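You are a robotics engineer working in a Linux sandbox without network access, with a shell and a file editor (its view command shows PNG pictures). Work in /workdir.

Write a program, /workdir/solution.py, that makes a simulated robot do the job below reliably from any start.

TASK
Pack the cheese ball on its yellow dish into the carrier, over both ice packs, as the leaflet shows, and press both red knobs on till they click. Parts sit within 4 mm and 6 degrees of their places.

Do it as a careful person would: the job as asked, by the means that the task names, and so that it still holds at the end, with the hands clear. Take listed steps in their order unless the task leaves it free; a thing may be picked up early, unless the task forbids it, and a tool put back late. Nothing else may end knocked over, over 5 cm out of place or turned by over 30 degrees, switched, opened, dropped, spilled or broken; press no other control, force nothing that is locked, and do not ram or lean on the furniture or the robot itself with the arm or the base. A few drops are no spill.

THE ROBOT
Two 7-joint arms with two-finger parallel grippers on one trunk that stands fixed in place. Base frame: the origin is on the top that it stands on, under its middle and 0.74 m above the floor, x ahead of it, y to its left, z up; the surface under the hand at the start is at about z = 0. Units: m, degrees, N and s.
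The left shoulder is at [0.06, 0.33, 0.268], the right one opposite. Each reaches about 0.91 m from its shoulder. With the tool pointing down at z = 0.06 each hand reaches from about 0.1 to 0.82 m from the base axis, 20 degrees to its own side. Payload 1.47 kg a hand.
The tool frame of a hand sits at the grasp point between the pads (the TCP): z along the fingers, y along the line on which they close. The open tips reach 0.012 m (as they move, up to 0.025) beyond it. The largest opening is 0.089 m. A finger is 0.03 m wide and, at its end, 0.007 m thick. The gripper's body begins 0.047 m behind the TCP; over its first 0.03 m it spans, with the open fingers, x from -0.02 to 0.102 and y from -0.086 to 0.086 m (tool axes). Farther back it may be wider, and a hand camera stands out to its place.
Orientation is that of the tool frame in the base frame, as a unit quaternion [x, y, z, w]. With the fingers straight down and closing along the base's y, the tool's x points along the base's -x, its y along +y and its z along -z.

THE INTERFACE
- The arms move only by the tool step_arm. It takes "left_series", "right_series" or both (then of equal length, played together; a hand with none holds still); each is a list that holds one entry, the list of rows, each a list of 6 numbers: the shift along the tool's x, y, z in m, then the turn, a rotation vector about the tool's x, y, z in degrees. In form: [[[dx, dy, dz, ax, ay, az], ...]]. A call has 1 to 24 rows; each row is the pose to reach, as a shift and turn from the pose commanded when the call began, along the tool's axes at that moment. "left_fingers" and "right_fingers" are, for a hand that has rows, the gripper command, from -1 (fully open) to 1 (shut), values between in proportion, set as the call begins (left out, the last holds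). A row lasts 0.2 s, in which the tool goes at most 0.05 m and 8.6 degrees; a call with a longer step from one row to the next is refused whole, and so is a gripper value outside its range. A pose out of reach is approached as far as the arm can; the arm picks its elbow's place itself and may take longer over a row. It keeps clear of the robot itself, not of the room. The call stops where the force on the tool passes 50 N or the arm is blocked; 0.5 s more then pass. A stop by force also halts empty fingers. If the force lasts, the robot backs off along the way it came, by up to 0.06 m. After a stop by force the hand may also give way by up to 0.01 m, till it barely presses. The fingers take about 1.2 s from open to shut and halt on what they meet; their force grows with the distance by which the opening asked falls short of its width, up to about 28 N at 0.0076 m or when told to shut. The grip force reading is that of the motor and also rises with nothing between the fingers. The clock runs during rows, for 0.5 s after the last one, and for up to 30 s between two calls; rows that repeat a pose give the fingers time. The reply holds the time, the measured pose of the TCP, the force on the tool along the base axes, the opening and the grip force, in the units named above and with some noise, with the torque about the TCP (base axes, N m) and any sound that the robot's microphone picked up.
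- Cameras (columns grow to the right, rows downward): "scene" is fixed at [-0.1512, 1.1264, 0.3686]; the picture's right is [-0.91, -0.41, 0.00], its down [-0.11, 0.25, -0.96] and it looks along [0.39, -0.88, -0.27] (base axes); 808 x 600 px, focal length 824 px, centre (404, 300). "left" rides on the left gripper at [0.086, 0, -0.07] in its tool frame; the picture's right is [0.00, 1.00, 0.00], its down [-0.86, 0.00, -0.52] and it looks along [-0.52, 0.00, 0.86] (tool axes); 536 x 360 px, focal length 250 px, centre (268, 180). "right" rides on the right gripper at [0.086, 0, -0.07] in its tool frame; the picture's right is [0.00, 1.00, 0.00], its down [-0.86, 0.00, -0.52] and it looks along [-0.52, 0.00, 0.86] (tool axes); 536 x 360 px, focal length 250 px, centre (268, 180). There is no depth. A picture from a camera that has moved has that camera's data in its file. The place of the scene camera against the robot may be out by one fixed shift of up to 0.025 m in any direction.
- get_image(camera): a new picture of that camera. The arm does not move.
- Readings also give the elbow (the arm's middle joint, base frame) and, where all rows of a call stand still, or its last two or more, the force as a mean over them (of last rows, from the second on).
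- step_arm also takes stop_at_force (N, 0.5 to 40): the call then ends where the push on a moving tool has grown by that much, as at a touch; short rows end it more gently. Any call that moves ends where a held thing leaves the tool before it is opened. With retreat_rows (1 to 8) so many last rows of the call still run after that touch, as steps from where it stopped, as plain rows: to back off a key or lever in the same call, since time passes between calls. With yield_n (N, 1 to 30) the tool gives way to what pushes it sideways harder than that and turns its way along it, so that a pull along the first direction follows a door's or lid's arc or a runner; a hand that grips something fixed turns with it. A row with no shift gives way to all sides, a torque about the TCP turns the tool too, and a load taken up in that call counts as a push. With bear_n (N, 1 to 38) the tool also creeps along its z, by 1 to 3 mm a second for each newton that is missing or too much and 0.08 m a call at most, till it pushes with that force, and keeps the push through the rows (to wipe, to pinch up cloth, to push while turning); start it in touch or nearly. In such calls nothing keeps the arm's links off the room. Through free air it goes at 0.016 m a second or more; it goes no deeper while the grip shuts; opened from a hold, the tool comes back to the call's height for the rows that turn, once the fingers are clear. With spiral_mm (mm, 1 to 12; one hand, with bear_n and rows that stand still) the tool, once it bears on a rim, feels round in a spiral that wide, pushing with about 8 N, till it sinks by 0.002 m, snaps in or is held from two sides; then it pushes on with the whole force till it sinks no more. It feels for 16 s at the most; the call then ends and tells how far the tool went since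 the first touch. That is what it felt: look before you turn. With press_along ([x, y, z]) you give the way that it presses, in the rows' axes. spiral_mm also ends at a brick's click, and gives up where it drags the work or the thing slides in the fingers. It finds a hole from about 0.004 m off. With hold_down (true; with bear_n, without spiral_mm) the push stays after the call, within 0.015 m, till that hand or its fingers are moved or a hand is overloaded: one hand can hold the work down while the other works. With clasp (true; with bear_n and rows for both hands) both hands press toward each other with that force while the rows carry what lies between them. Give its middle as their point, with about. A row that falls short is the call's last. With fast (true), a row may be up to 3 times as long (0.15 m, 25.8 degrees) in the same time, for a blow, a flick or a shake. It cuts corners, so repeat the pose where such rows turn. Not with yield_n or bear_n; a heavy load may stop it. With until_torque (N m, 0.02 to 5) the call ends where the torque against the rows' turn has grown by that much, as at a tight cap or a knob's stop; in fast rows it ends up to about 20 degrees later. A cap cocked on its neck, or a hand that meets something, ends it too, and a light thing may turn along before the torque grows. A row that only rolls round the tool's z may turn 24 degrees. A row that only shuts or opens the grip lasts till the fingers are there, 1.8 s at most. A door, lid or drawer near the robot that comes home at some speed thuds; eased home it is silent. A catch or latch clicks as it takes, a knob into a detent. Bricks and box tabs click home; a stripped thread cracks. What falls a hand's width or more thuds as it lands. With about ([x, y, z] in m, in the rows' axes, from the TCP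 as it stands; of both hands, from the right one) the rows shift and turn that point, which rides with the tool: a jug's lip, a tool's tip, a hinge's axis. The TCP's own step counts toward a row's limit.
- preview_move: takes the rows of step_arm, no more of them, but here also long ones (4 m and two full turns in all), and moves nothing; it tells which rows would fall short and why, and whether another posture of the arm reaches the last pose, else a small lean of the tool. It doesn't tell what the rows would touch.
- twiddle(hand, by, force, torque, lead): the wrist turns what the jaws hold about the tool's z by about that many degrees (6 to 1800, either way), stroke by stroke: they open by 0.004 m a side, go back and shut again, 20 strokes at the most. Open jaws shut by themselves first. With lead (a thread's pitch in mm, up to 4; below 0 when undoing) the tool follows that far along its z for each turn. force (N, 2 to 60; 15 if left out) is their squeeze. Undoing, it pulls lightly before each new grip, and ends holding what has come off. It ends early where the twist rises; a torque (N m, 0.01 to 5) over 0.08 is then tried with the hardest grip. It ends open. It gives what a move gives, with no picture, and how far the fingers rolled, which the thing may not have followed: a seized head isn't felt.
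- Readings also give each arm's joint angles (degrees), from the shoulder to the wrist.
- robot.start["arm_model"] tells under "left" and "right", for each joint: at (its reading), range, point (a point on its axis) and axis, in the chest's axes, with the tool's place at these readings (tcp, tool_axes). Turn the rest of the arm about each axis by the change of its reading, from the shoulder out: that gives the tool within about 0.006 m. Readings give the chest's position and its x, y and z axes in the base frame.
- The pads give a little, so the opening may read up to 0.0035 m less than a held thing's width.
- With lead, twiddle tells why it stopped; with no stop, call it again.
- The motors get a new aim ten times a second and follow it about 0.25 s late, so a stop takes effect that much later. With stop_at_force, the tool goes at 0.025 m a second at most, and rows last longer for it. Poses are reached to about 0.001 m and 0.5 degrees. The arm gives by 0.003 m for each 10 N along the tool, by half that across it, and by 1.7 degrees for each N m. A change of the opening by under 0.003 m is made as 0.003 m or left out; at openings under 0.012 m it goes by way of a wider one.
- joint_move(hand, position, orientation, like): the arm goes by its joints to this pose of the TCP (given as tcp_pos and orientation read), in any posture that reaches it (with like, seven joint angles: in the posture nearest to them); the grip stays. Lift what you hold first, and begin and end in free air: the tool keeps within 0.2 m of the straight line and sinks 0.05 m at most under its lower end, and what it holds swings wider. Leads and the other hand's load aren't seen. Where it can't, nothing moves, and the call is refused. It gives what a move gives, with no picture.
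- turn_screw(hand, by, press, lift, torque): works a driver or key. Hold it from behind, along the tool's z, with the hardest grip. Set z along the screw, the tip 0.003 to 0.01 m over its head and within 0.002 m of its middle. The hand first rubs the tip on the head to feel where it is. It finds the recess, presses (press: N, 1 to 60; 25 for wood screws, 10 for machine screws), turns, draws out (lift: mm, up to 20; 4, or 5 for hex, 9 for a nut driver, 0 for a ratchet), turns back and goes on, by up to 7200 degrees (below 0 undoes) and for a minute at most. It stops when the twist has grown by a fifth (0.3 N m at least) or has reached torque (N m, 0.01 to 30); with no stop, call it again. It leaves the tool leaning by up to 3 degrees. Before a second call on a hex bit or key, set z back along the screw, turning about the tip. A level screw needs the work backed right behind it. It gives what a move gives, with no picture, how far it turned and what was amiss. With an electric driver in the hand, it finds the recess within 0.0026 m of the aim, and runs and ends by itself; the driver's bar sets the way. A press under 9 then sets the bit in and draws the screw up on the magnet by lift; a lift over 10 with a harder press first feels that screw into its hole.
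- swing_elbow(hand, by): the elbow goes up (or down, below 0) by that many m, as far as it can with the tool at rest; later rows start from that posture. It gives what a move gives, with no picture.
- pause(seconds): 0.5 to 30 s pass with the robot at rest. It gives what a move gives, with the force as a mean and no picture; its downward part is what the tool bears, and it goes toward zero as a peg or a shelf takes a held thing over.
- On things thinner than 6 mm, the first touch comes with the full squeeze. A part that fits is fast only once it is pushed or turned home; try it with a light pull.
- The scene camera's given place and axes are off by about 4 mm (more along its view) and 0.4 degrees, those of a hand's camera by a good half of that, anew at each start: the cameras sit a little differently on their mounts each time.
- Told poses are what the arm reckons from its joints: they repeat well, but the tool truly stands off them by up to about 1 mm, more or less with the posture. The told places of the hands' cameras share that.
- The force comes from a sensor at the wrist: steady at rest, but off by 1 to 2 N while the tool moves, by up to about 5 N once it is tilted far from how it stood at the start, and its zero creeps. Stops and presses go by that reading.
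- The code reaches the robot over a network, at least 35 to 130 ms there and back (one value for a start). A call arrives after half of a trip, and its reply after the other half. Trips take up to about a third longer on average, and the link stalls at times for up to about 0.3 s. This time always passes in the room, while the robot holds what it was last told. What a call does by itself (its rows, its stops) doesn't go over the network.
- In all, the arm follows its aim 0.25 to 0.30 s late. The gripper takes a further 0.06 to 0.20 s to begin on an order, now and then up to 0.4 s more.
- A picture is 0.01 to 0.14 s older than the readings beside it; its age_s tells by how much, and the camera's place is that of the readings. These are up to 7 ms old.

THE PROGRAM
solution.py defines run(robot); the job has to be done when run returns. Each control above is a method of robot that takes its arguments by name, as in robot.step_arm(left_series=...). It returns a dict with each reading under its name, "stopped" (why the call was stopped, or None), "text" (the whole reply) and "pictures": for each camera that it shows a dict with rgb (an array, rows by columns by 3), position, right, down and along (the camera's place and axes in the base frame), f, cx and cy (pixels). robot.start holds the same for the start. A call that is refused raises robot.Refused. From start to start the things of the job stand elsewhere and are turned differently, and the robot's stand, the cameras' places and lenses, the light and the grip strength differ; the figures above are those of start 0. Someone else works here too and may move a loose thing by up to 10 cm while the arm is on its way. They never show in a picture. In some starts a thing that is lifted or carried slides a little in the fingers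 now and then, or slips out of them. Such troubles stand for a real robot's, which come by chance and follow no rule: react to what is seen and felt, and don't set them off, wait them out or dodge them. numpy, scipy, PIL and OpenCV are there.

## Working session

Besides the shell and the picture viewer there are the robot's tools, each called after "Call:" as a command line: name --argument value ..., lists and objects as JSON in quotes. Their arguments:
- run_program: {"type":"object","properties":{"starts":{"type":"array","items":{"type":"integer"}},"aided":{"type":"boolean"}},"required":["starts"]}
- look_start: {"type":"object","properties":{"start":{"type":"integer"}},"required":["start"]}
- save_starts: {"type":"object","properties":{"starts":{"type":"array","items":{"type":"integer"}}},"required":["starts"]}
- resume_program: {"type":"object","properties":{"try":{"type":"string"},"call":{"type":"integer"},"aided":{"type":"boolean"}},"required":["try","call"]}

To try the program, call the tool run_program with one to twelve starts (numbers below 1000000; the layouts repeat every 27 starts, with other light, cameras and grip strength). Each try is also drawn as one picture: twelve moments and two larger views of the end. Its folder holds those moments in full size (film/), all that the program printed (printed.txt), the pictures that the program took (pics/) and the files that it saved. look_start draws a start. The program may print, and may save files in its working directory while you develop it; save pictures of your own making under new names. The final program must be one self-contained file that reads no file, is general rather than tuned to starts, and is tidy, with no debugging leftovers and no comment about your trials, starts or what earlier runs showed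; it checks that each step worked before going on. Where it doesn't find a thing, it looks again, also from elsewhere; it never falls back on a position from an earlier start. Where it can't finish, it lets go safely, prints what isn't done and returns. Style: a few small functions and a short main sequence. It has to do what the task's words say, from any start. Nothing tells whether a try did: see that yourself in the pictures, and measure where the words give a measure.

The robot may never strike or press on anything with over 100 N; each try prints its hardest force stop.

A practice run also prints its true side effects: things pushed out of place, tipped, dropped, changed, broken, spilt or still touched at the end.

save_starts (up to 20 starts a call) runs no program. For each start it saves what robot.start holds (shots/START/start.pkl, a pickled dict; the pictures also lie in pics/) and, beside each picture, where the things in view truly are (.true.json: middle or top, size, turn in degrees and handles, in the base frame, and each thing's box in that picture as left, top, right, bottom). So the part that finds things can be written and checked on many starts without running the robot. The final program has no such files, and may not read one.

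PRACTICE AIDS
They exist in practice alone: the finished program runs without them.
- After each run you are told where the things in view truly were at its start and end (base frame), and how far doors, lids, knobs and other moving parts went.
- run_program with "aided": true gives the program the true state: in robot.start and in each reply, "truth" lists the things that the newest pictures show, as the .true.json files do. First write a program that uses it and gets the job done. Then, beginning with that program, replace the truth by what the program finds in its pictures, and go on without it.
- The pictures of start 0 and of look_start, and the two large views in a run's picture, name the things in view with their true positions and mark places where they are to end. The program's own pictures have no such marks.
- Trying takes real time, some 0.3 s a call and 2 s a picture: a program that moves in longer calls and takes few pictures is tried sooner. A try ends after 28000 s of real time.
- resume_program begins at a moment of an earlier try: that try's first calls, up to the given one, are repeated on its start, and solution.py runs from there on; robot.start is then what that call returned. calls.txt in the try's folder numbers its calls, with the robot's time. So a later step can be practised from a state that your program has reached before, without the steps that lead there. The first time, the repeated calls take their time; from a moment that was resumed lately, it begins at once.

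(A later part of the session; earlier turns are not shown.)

```bash
cd /workdir; ls runs/004_start1 runs/004_start1/pics; head -c 5000 runs/004_start1/printed.txt; cat runs/004_start1/calls.txt | head -20
```

```text
runs/004_start1:
calls.txt
film
film.png
pics
printed.txt
solution.py

runs/004_start1/pics:
000_left.json
000_left.png
000_right.json
000_right.png
000_scene.json
000_scene.png
004_right.json
004_right.png
007_right.json
007_right.png
010_right.json
010_right.png
012_right.json
012_right.png
016_right.json
016_right.png
018_right.json
018_right.png
022_right.json
022_right.png
024_right.json
024_right.png
027_right.json
027_right.png
030_right.json
030_right.png
033_right.json
033_right.png
035_right.json
035_right.png
037_right.json
037_right.png
040_right.json
040_right.png
043_right.json
043_right.png
046_left.json
046_left.png
048_left.json
048_left.png
050_left.json
050_left.png
053_left.json
053_left.png
055_left.json
055_left.png
056_scene.json
056_scene.png
[{'name': 'carrier base', 'centre': [0.402, 0.068, 0.031], 'size': [0.298, 0.17, 0.061], 'yaw': -98.0, 'tilt': 0, 'foot_top_z': [0.0, 0.061]}, {'name': 'ice pack', 'centre': [0.204, 0.16, 0.011], 'size': [0.15, 0.053, 0.022], 'yaw': -36.0, 'tilt': 0, 'foot_top_z': [0.0, 0.022]}, {'name': 'ice pack', 'centre': [0.203, 0.453, 0.011], 'size': [0.15, 0.053, 0.022], 'yaw': 155.0, 'tilt': 0, 'foot_top_z': [0.0, 0.022]}, {'name': 'carrier shelf', 'centre': [0.502, -0.28, 0.018], 'size': [0.209, 0.159, 0.036], 'yaw': -33.0, 'tilt': 0, 'foot_top_z': [0.0, 0.036]}, {'name': 'cheese ball dish', 'centre': [0.127, -0.176, 0.047], 'size': [0.148, 0.114, 0.095], 'yaw': -175.0, 'tilt': 0, 'foot_top_z': [0.0, 0.095]}, {'name': 'carrier dome', 'centre': [0.392, 0.472, 0.068], 'size': [0.297, 0.17, 0.137], 'yaw':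 -93.0, 'tilt': 0, 'foot_top_z': [0.0, 0.137]}, {'name': 'locking knob', 'centre': [0.251, -0.044, 0.011], 'size': [0.024, 0.024, 0.022], 'yaw': 121.0, 'tilt': 0, 'foot_top_z': [0.0, 0.022]}, {'name': 'locking knob', 'centre': [0.325, -0.173, 0.011], 'size': [0.024, 0.024, 0.022], 'yaw': -174.0, 'tilt': 0, 'foot_top_z': [0.0, 0.022]}, {'name': 'leaflet', 'centre': [0.63, 0.126, 0.133], 'size': [0.42, 0.193, 0.265], 'yaw': -87.0, 'tilt': 0, 'foot_top_z': [0.0, 0.265]}]
[-0.34202014  0.         -0.93969262] [ 0.19111234  0.         -0.98155956]
right go [ 0.4  -0.06  0.26] -> [ 0.4001 -0.0599  0.26  ] [-0.   0.1 -0. ] [34.8, -7.7, 3.5, 120.0, 0.5, 67.8, -141.9] None [0.6, 0.0, -0.1] 0.8 []
clock: 0.8
left_tcp_pos: [0.4257, 0.3477, 0.2864]
left_orientation: [0.0, 1.0, 0.0, 0.0]
left_wrist_force: [0.0, -0.1, -0.2]
left_wrist_torque: [0.01, 0.0, 0.0]
left_gripper_width: 0.0888
left_finger_force: 0.1
left_joint angles: [72.2, -47.0, -54.1, 126.2, -36.4, 86.7, -148.8]
left_elbow: [0.041, 0.527, 0.4899]
right_tcp_pos: [0.4001, -0.0599, 0.26]
right_orientation: [0.0, 1.0, -0.001, -0.001]
right_wrist_force: [0.6, 0.0, -0.1]
right_wrist_torque: [0.01, 0.09, 0.0]
right_gripper_width: 0.0888
right_finger_force: 0.0
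right_joint angles: [34.8, -7.7, 3.5, 120.0, 0.5, 67.8, -141.9]
right_elbow: [0.0679, -0.3199, 0.5648]
right joints allow a turn about the tool's z of: [320.0, -30.0]
chest position: [-0.0001, 0.0001, 0.268]
chest axes: [[1.0, 0.0, 0.0], [0.0, 1.0, 0.0], [0.0, 0.0, 1.0]]
left go [0.3  0.45 0.3 ] -> [0.2991 0.4503 0.2994] [ 0.  -0.2  0. ] [49.4, -70.3, -40.7, 136.7, -39.3, 104.0, -158.2] None [0.1, -0.3, 0.3] 2.5 []
right go [0.48 0.02 0.22] -> [0.48   0.0205 0.2197] [ 0.   0.4 -0.2] [36.9, 7.8, 6.6, 112.3, -14.3, 50.1, -128.3] None [0.1, -0.3, -0.7] 3.9 []
right go [0.48 0.02 0.12] -> [0.4802 0.0205 0.1201] [ 0.1 -0.2 -0.2] [36.8, 15.9, 5.7, 119.3, -20.4, 35.4, -121.9] None [0.1, 0.0, -0.2] 5.2 []
right go [0.48 0.02 0.22] -> [0.4798 0.0203 0.221 ] [ 0.1 -0.2 -0.2] [35.4, 7.5, 8.2, 112.7, -14.9, 49.7, -127.7] None [0.1, 0.1, -0.4] 6.7 []
right go [0.48 0.12 0.22] -> [0.4802 0.1208 0.2208] [ 0.  -0.1  0. ] [41.5, 21.9, 11.0, 92.9, -18.8, 57.4, -119.6] None [0.5, 0.3, -0.1] 7.9 []
right go [0.48 0.12 0.12] -> [0.4799 0.1203 0.1206] [ 0.1 -0.1  0. ] [43.7, 28.2, 7.4, 100.3, -21.7, 43.9, -115.4] None [0.0, -0.2, -0.2] 9.2 []
right go [0.48 0.12 0.22] -> [0.4799 0.1201 0.2201] [0.1 0.1 0. ] [42.3, 21.7, 10.0, 93.2, -18.2, 57.1, -119.9] None [0.0, -0.3, -0.6] 10.6 []
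right go [0.48 0.22 0.22] -> [0.4798 0.22   0.2205] [ 0.1 -0.1  0. ] [50.1, 40.5, 10.7, 63.9, -20.9, 69.0, -115.9] None [0.1, 0.0, -0.5] 12.6 []
right go [0.48 0.22 0.12] -> [0.4802 0.2204 0.1207] [ 0.1 -0.1  0. ] [50.8, 44.5, 7.9, 73.4, -21.7, 55.7, -112.7] None [0.2, 0.0, -0.4] 14.7 []
right go [0.48 0.22 0.22] -> [0.4795 0.2206 0.2185] [ 0.1 -0.1  0. ] [50.8, 40.5, 9.5, 64.1, -20.2, 68.7, -116.1] None [0.1, -0.1, -0.4] 16.8 []
right go [0.4   0.068 0.16 ] -> [0.4008 0.069  0.1603] [0. 0. 0.] [35.3, 14.8, 15.3, 110.5, -4.8, 55.3, -127.1] None [0.0, 0.0, 0.4] 19.3 []
right go [0.37  0.068 0.16 ] -> [0.3704 0.069  0.1612] [ 0.2 -0.1  0.2] [29.7, 29.0, 16.3, 90.9, 13.7, 83.5, -139.0] None [0.5, 0.7, 0.8] 20.8 []
right go [ 0.37 -0.05  0.11] -> [ 0.3701 -0.0494  0.1109] [ 0.2 -0.1  0.1] [25.9, 5.5, 13.5, 130.2, 6.5, 52.2, -145.0] None [-0.1, 0.0, 0.4] 22.3 []
right go [ 0.37 -0.05  0.2 ] -> [ 0.3704 -0.0492  0.2009] [ 0.3  0.  -0.1] [26.9, -8.3, 14.7, 130.4, 2.7, 57.4, -140.0] None [0.0, -0.1, -0.1] 23.7 []
right go [ 0.49 -0.28  0.12] -> [ 0.4908 -0.2798  0.1199] [0.  0.1 0. ] [11.1, 2.3, -4.5, 133.6, 0.3, 44.2, -173.6] None [0.1, 0.2, 0.1] 25.9 []
right go [ 0.45 -0.28  0.15] -> [ 0.4506 -0.2799  0.1499] [ 0. -0.  0.] [5.5, 15.9, 0.1, 109.4, 2.8, 85.6, -175.4] None [0.1, 0.0, 0.7] 28.2 []
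right go [ 0.36 -0.28  0.08] -> [ 0.3597 -0.2802  0.0791] [ 0.1 -0.  -0.1] [5.2, -24.9, 4.4, 177.7, -10.4, 7.5, -160.4] None [0.1, 0.4, -0.1] 30.6 []
right go [ 0.325 -0.173  0.05 ] -> [ 0.3247 -0.1724  0.0497] [0.2 0.  0.1] [22.6, -9.0, 8.7, 161.8, 3.3, 27.1, -151.8] None [0.1, -0.4, 0.4] 32.0 []
right go [ 0.28  -0.173  0.04 ] -> [ 0.2818 -0.1721  0.0398] [ 0.5  1.4 -0. ] [48.1 0.8 s step_arm
2 2.5 s step_arm
3 3.9 s step_arm
4 3.9 s get_image
5 5.2 s step_arm
6 5.3 s get_image
7 6.7 s step_arm
8 7.9 s step_arm
9 8.0 s get_image
10 9.2 s step_arm
11 9.3 s get_image
12 10.6 s step_arm
13 12.6 s step_arm
14 12.7 s get_image
15 14.7 s step_arm
16 14.8 s get_image
17 16.8 s step_arm
18 19.3 s step_arm
19 19.4 s get_image
20 20.8 s step_arm
```

View /workdir/runs/004_start1/film.png

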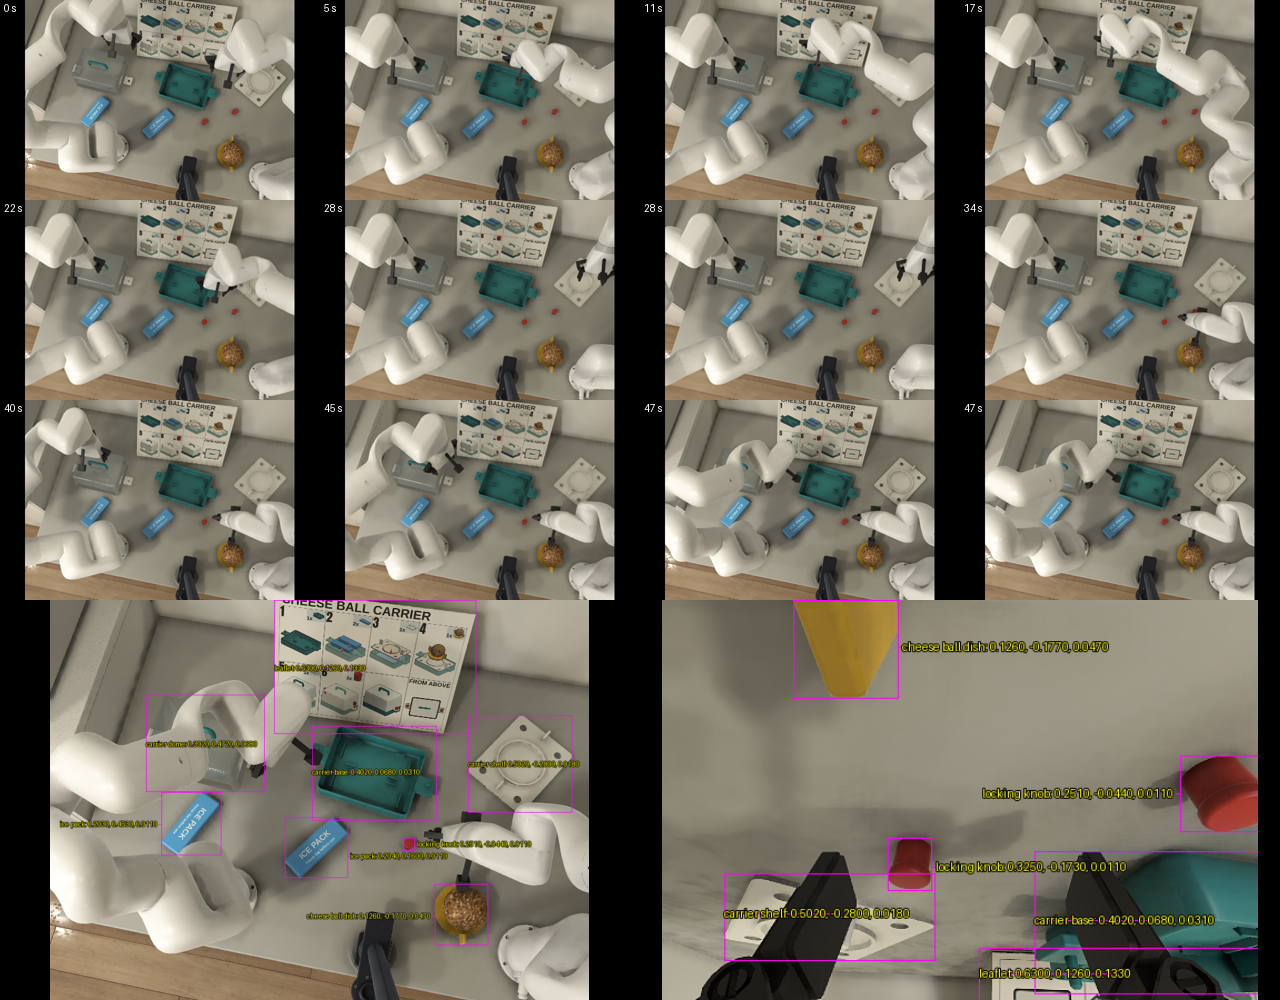

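```bash
cd /workdir; cat > dev/mont.py <<'E'
import sys, cv2, numpy as np, glob
# mont.py out cols scale rot files...
out, cols, sc, rot = sys.argv[1], int(sys.argv[2]), float(sys.argv[3]), int(sys.argv[4])
ims=[]
for f in sys.argv[5:]:
    im=cv2.imread(f)
    if rot: im=im[::-1,::-1]
    im=cv2.resize(im,None,fx=sc,fy=sc,interpolation=cv2.INTER_CUBIC if sc>1 else cv2.INTER_AREA)
    if ims: im=cv2.resize(im,ims[0].shape[1::-1])
    cv2.putText(im,f.split('/')[-1][:-4],(3,14),0,0.5,(0,0,255),1)
    ims.append(im)
while len(ims)%cols: ims.append(ims[0]*0)
cv2.imwrite(out,np.vstack([np.hstack(ims[i:i+cols]) for i in range(0,len(ims),cols)]))
E
P=runs/004_start1/pics; python3 dev/mont.py dev/m.png 2 1.7 1 $P/004_right.png $P/007_right.png $P/010_right.png $P/012_right.png $P/016_right.png $P/018_right.png;  python3 dev/mont.py dev/m2.png 2 1.7 1 $P/022_right.png $P/024_right.png $P/027_right.png $P/030_right.png $P/033_right.png $P/035_right.png; python3 dev/mont.py dev/m3.png 2 1.7 1 $P/037_right.png $P/046_left.png $P/048_left.png $P/050_left.png $P/053_left.png $P/055_left.png
```

```text
(no output)
```

View /workdir/dev/m.png

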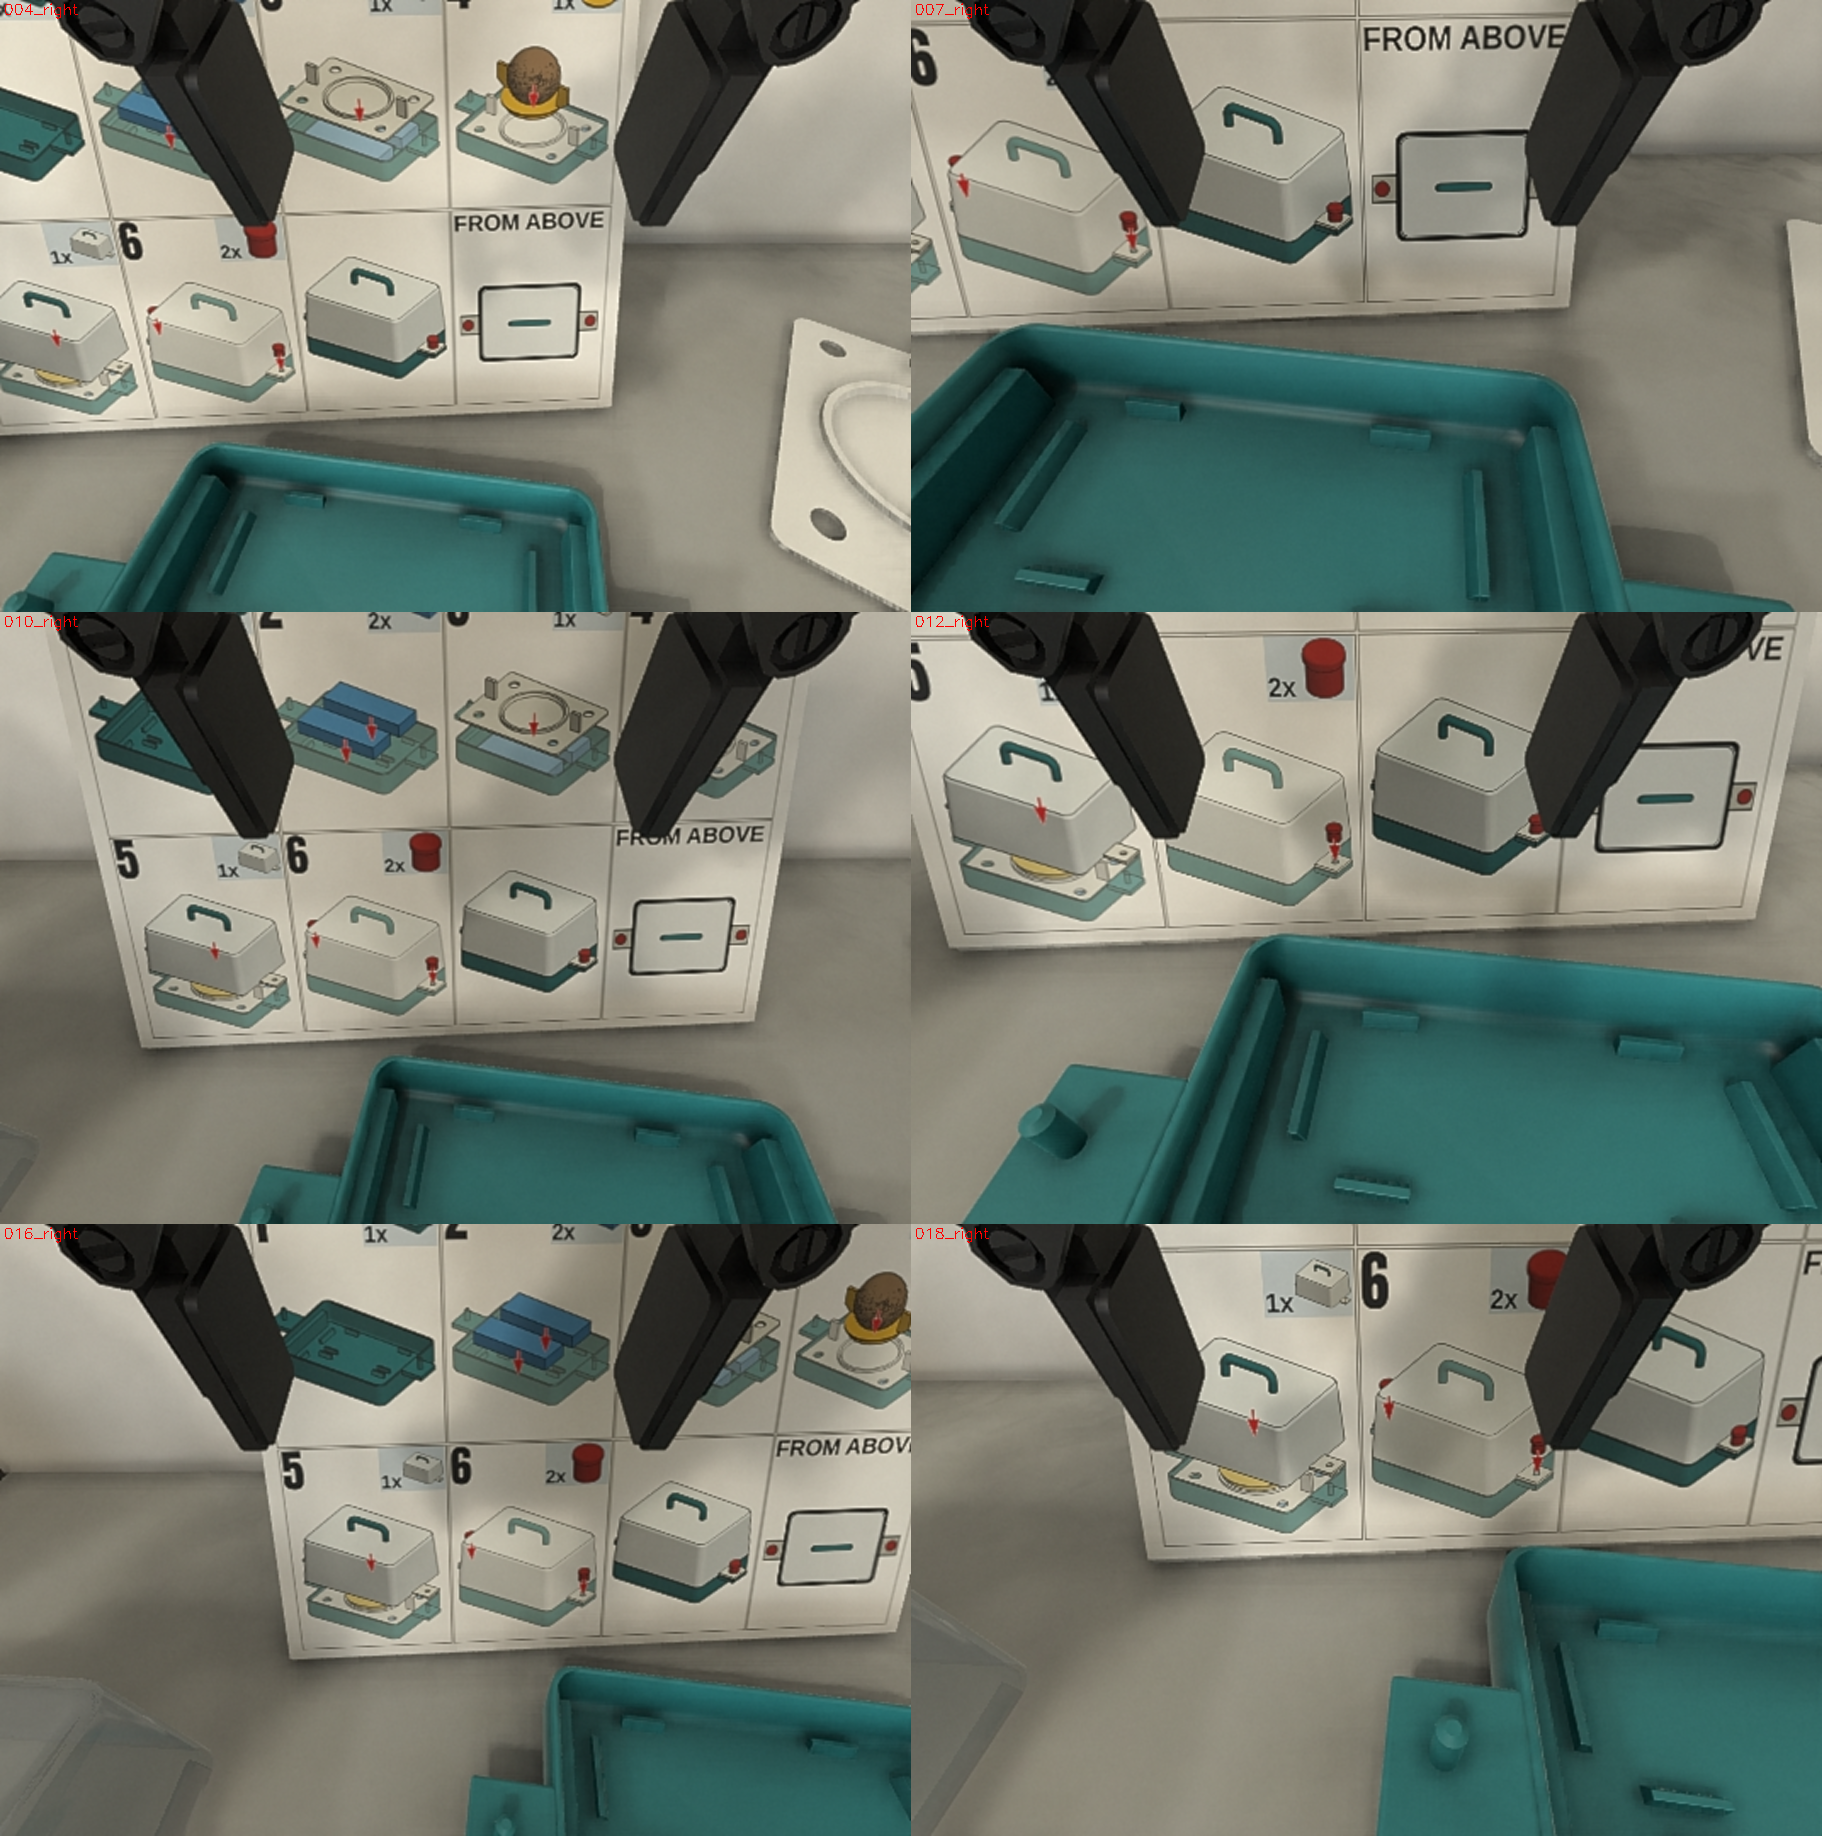

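View /workdir/dev/m2.png

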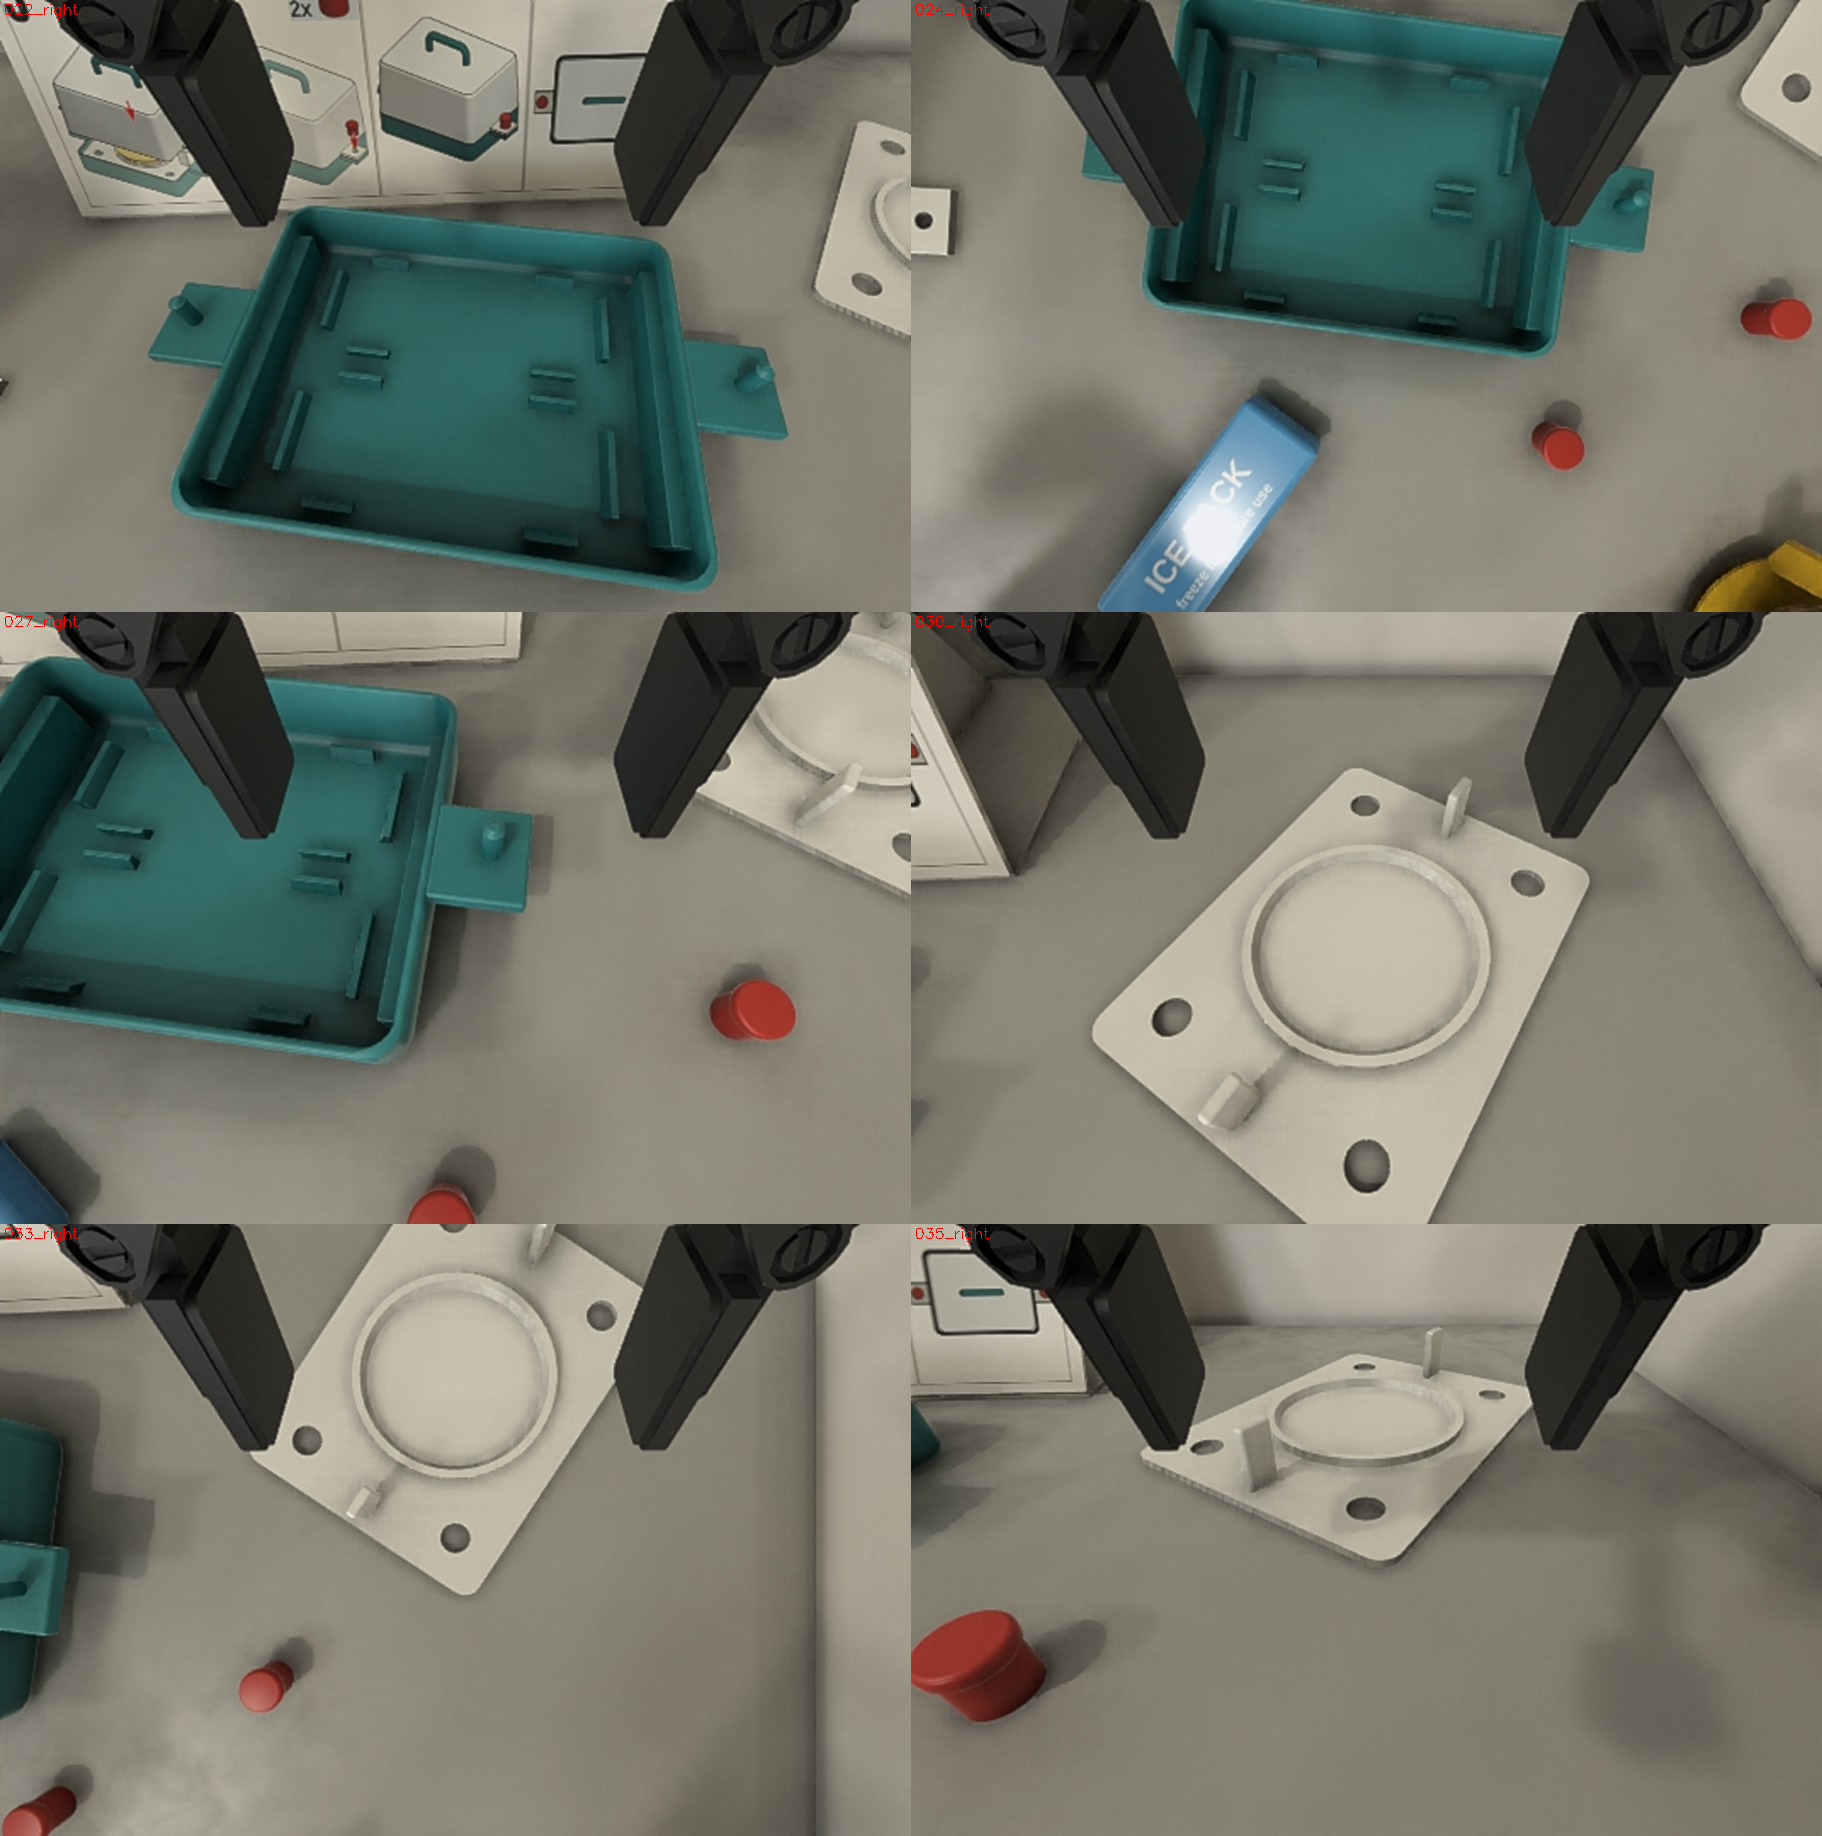

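View /workdir/dev/m3.png

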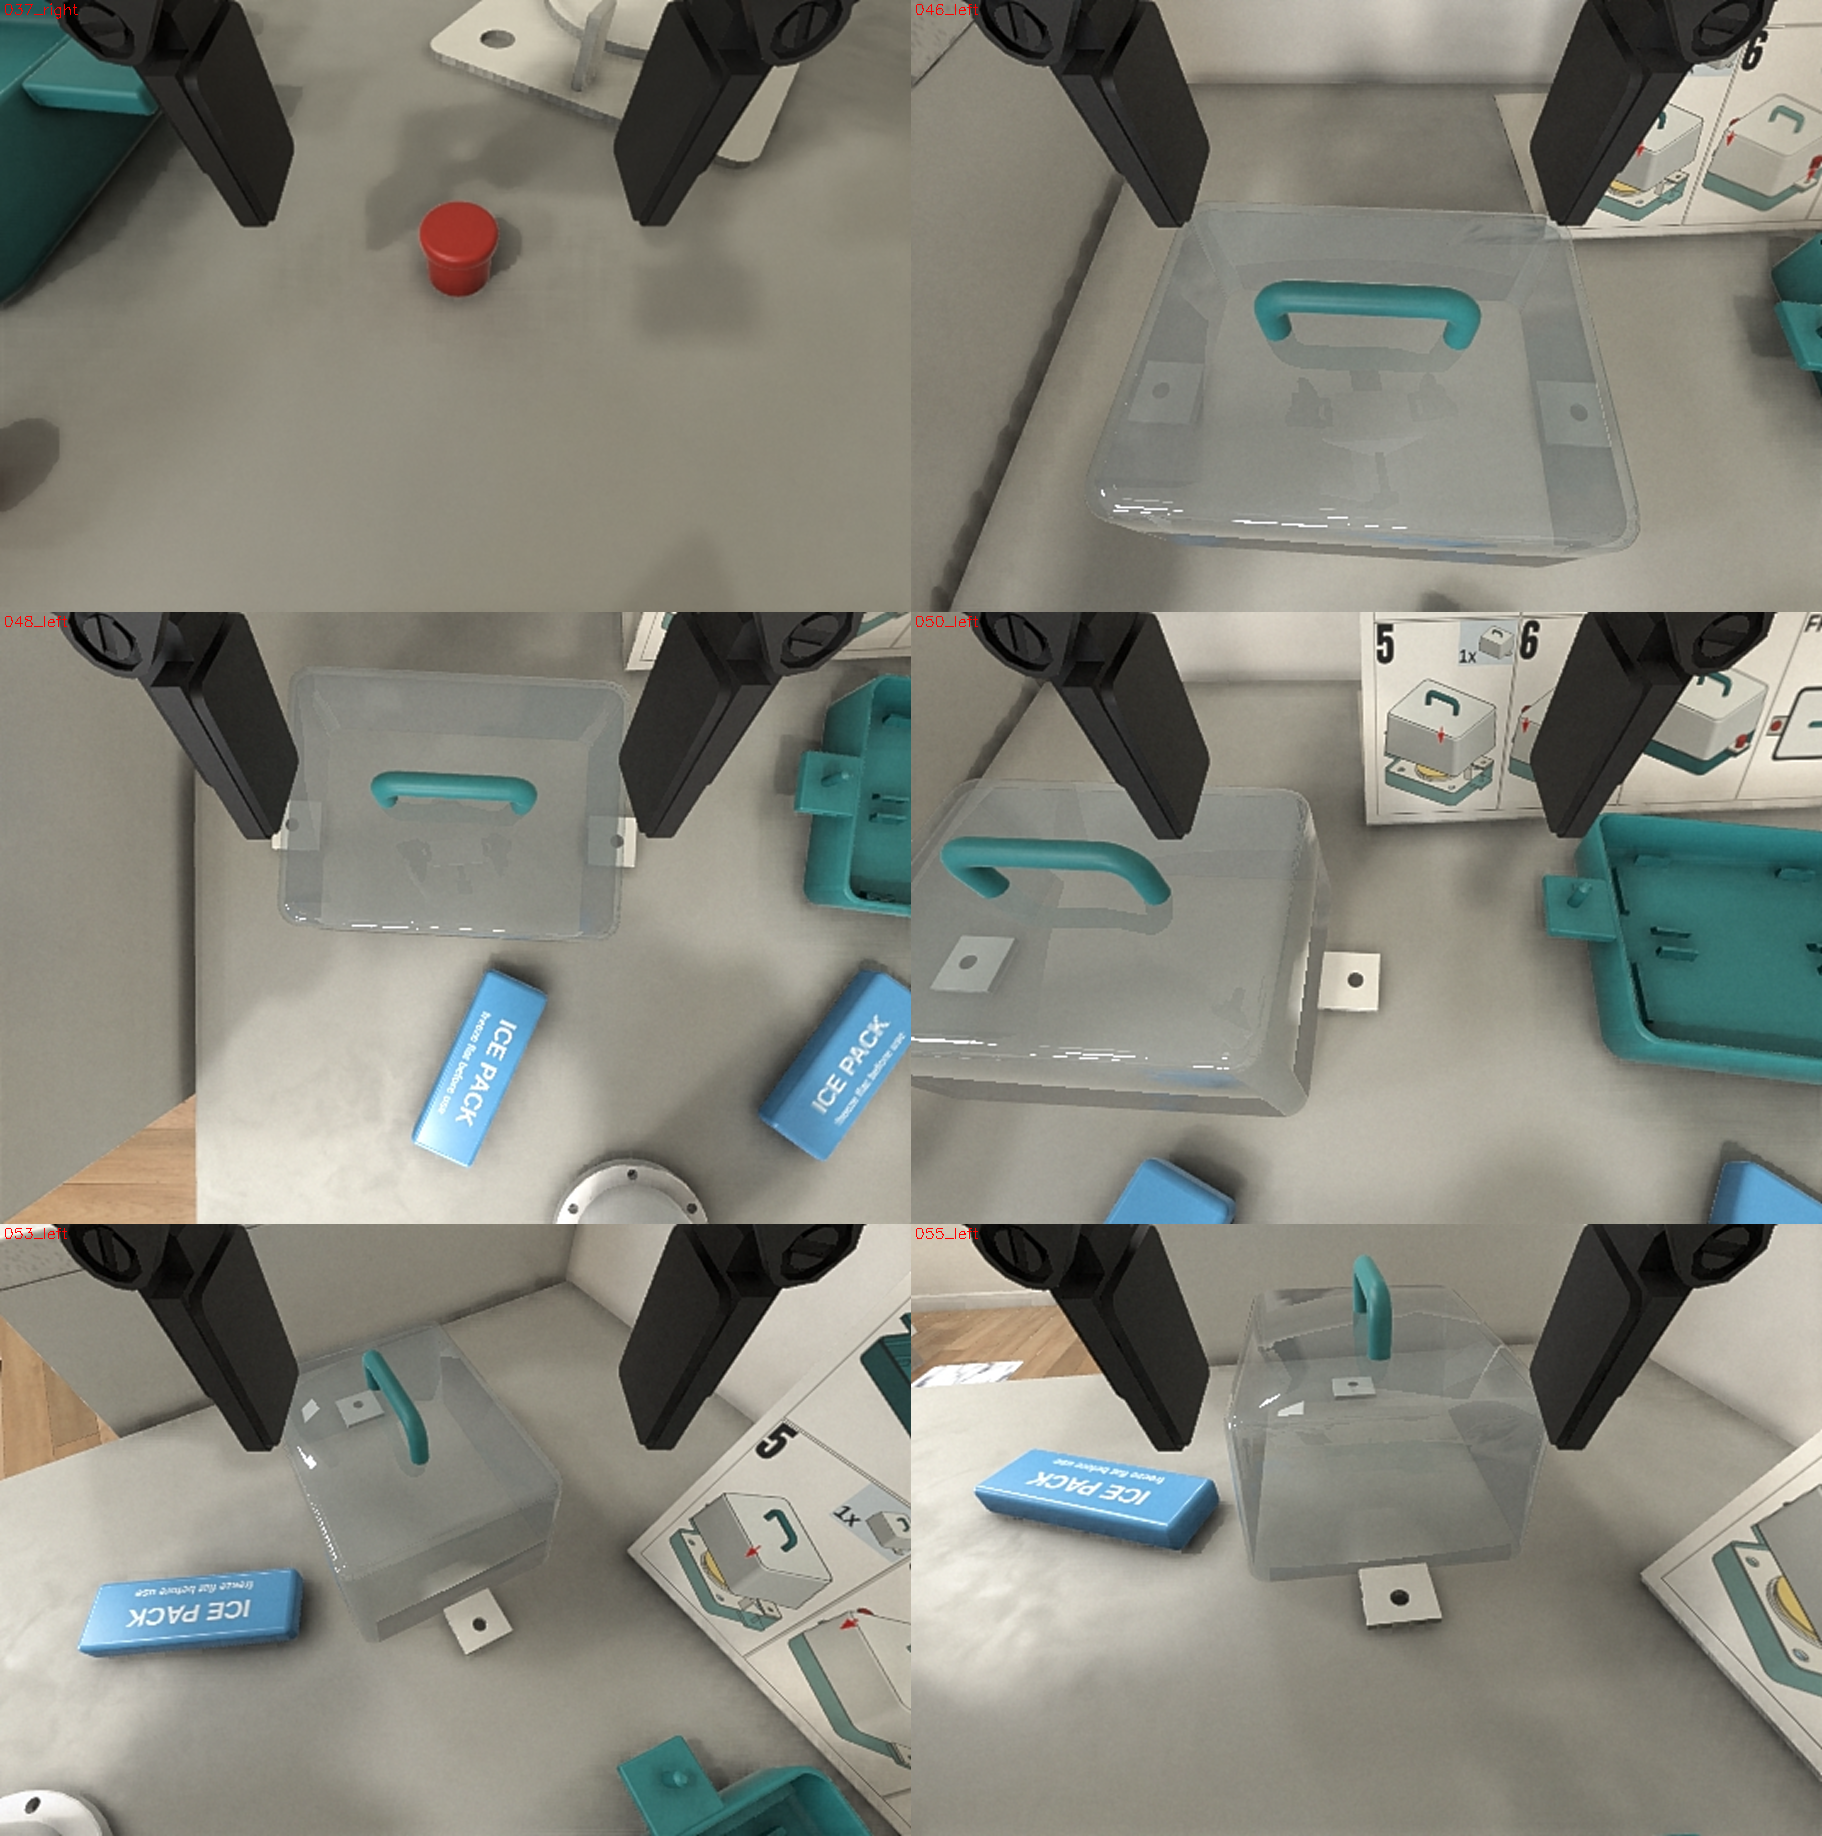

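```bash
cd /workdir; cat > dev/kin.py <<'E'
import numpy as np
def rz(a):
    a=np.radians(a); c,s,o=np.cos(a),np.sin(a),np.zeros_like(a)
    return np.stack([c,-s,o,s,c,o,o,o,o+1],-1).reshape(np.shape(a)+(3,3))
def ry(a):
    a=np.radians(a); c,s,o=np.cos(a),np.sin(a),np.zeros_like(a)
    return np.stack([c,o,s,o,o+1,o,-s,o,c],-1).reshape(np.shape(a)+(3,3))
OFF=np.array([[0,0,0],[0,0,0],[0,0,0],[.0525,0,.293],[-.0775,0,.3425],[0,0,0],[-.076,0,.247]])
SG={'right':np.ones(7),'left':np.array([-1,1,-1,1,-1,1,-1.])}
SH={'right':np.array([.06,-.33,.268]),'left':np.array([.06,.33,.268])}
def frames(side,q):
    q=np.asarray(q,float); R=np.eye(3); p=SH[side]; out=[]
    for j in range(7):
        p=p+R@OFF[j]; R=R@(ry(q[...,j]) if j%2 else rz(q[...,j]+(180 if j==6 else 0))); out.append((p,R))
    return out
E
cat > dev/ov.py <<'E'
import pickle,sys,cv2,numpy as np
sys.path.insert(0,'dev'); from kin import *
from scipy.spatial.transform import Rotation as Rot
for s in range(0,27,5):
    st=pickle.load(open(f'shots/{s}/start.pkl','rb'))
    for side in SG:
        p,R=frames(side,SG[side]*st[side+'_joint angles'])[-1]
        print(s,side,np.round((p-st[side+'_tcp_pos'])*1000,1),np.round((Rot.from_matrix(R)*Rot.from_quat(st[side+'_orientation']).inv()).as_rotvec(degrees=True),2))
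exec(open('dev/caps.py').read())
def proj(c,P):
    d=P-c['position']; z=d@c['along']; return np.array([c['cx']+c['f']*(d@c['right'])/z,c['cy']+c['f']*(d@c['down'])/z]),z
ims=[]
for s in map(int,sys.argv[1:]):
    st=pickle.load(open(f'shots/{s}/start.pkl','rb')); c=st['pictures']['scene']; im=c['rgb'][:,:,::-1].copy()
    sph=np.random.RandomState(0).randn(400,3); sph/=np.linalg.norm(sph,axis=1)[:,None]
    for side in SG:
        F=frames(side,SG[side]*st[side+'_joint angles'])+[(SH[side],np.eye(3)),(np.zeros(3),np.eye(3))]
        for k,a,b,r in CAPS:
            p,R=F[k]; P=np.vstack([p+R@a+r*sph,p+R@b+r*sph]); uv,z=proj(c,P)
            if z.min()<.05: continue
            cv2.polylines(im,[cv2.convexHull(uv.T.astype(np.int32))],True,[(0,0,255),(0,160,0),(255,0,0)][k%3],1,cv2.LINE_AA)
    ims.append(im)
cv2.imwrite('dev/m.png',np.vstack([np.hstack(ims[i:i+2]) for i in range(0,len(ims),2)]))
E
cat > dev/caps.py <<'E'
CAPS=[(7,(0,0,-.25),(0,0,0),.05),
(0,(0,0,0),(0,.09,0),.052),
(1,(0,.09,0),(0,.08,.09),.05),(1,(0,.08,.09),(0,0,.15),.05),(1,(0,0,.15),(0,0,.2),.048),
(2,(0,0,.2),(.0525,0,.293),.048),(2,(.0525,0,.293),(.0525,-.08,.293),.048),
(3,(0,-.08,0),(-.0775,-.06,.08),.045),(3,(-.0775,-.06,.08),(-.0775,0,.13),.045),(3,(-.0775,0,.13),(-.0775,0,.19),.045),
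(4,(0,0,-.15),(0,.06,-.07),.04),(4,(0,.06,-.07),(0,.06,0),.04),
(5,(0,.03,0),(0,0,0),.042),(5,(0,0,0),(-.076,0,0),.042),(5,(-.076,0,0),(-.076,0,.08),.042),
(6,(0,0,-.15),(0,0,-.085),.04),(6,(0,-.065,-.062),(0,.065,-.062),.021),(6,(.086,0,-.07),(.03,0,-.11),.017),
(8,(-.07,0,0),(-.07,0,.1),.045),(8,(-.12,0,.11),(.02,0,.11),.025),(8,(-.05,0,.11),(-.1,0,.8),.02)]
E
python3 dev/ov.py 0 1 3 22
```

```text
0 right [-0.1  0.2  0.5] [ 0.1  -0.02 -0.  ]
0 left [-0.1 -0.5 -0.1] [-0.07  0.02 -0.04]
5 right [-0.  -0.2 -0.4] [0.04 0.01 0.01]
5 left [ 0.  -0.3 -0.1] [-0.06  0.04  0.09]
10 right [-0.3  0.  -0.3] [ 0.03 -0.   -0.02]
10 left [-0.5 -0.1 -0.3] [-0.02  0.06 -0.04]
15 right [ 0.1  0.  -0.1] [-0.06  0.01  0.04]
15 left [-0.2  0.  -0.1] [ 0.02 -0.02  0.07]
20 right [ 0.1 -0.3 -0.1] [ 0.02 -0.06 -0.1 ]
20 left [ 0.4  0.3 -0.4] [ 0.03 -0.01  0.01]
25 right [-0.3 -0.1 -0.4] [0.08 0.04 0.01]
25 left [-0.3 -0.3 -0.1] [-0.03 -0.01 -0.1 ]
```

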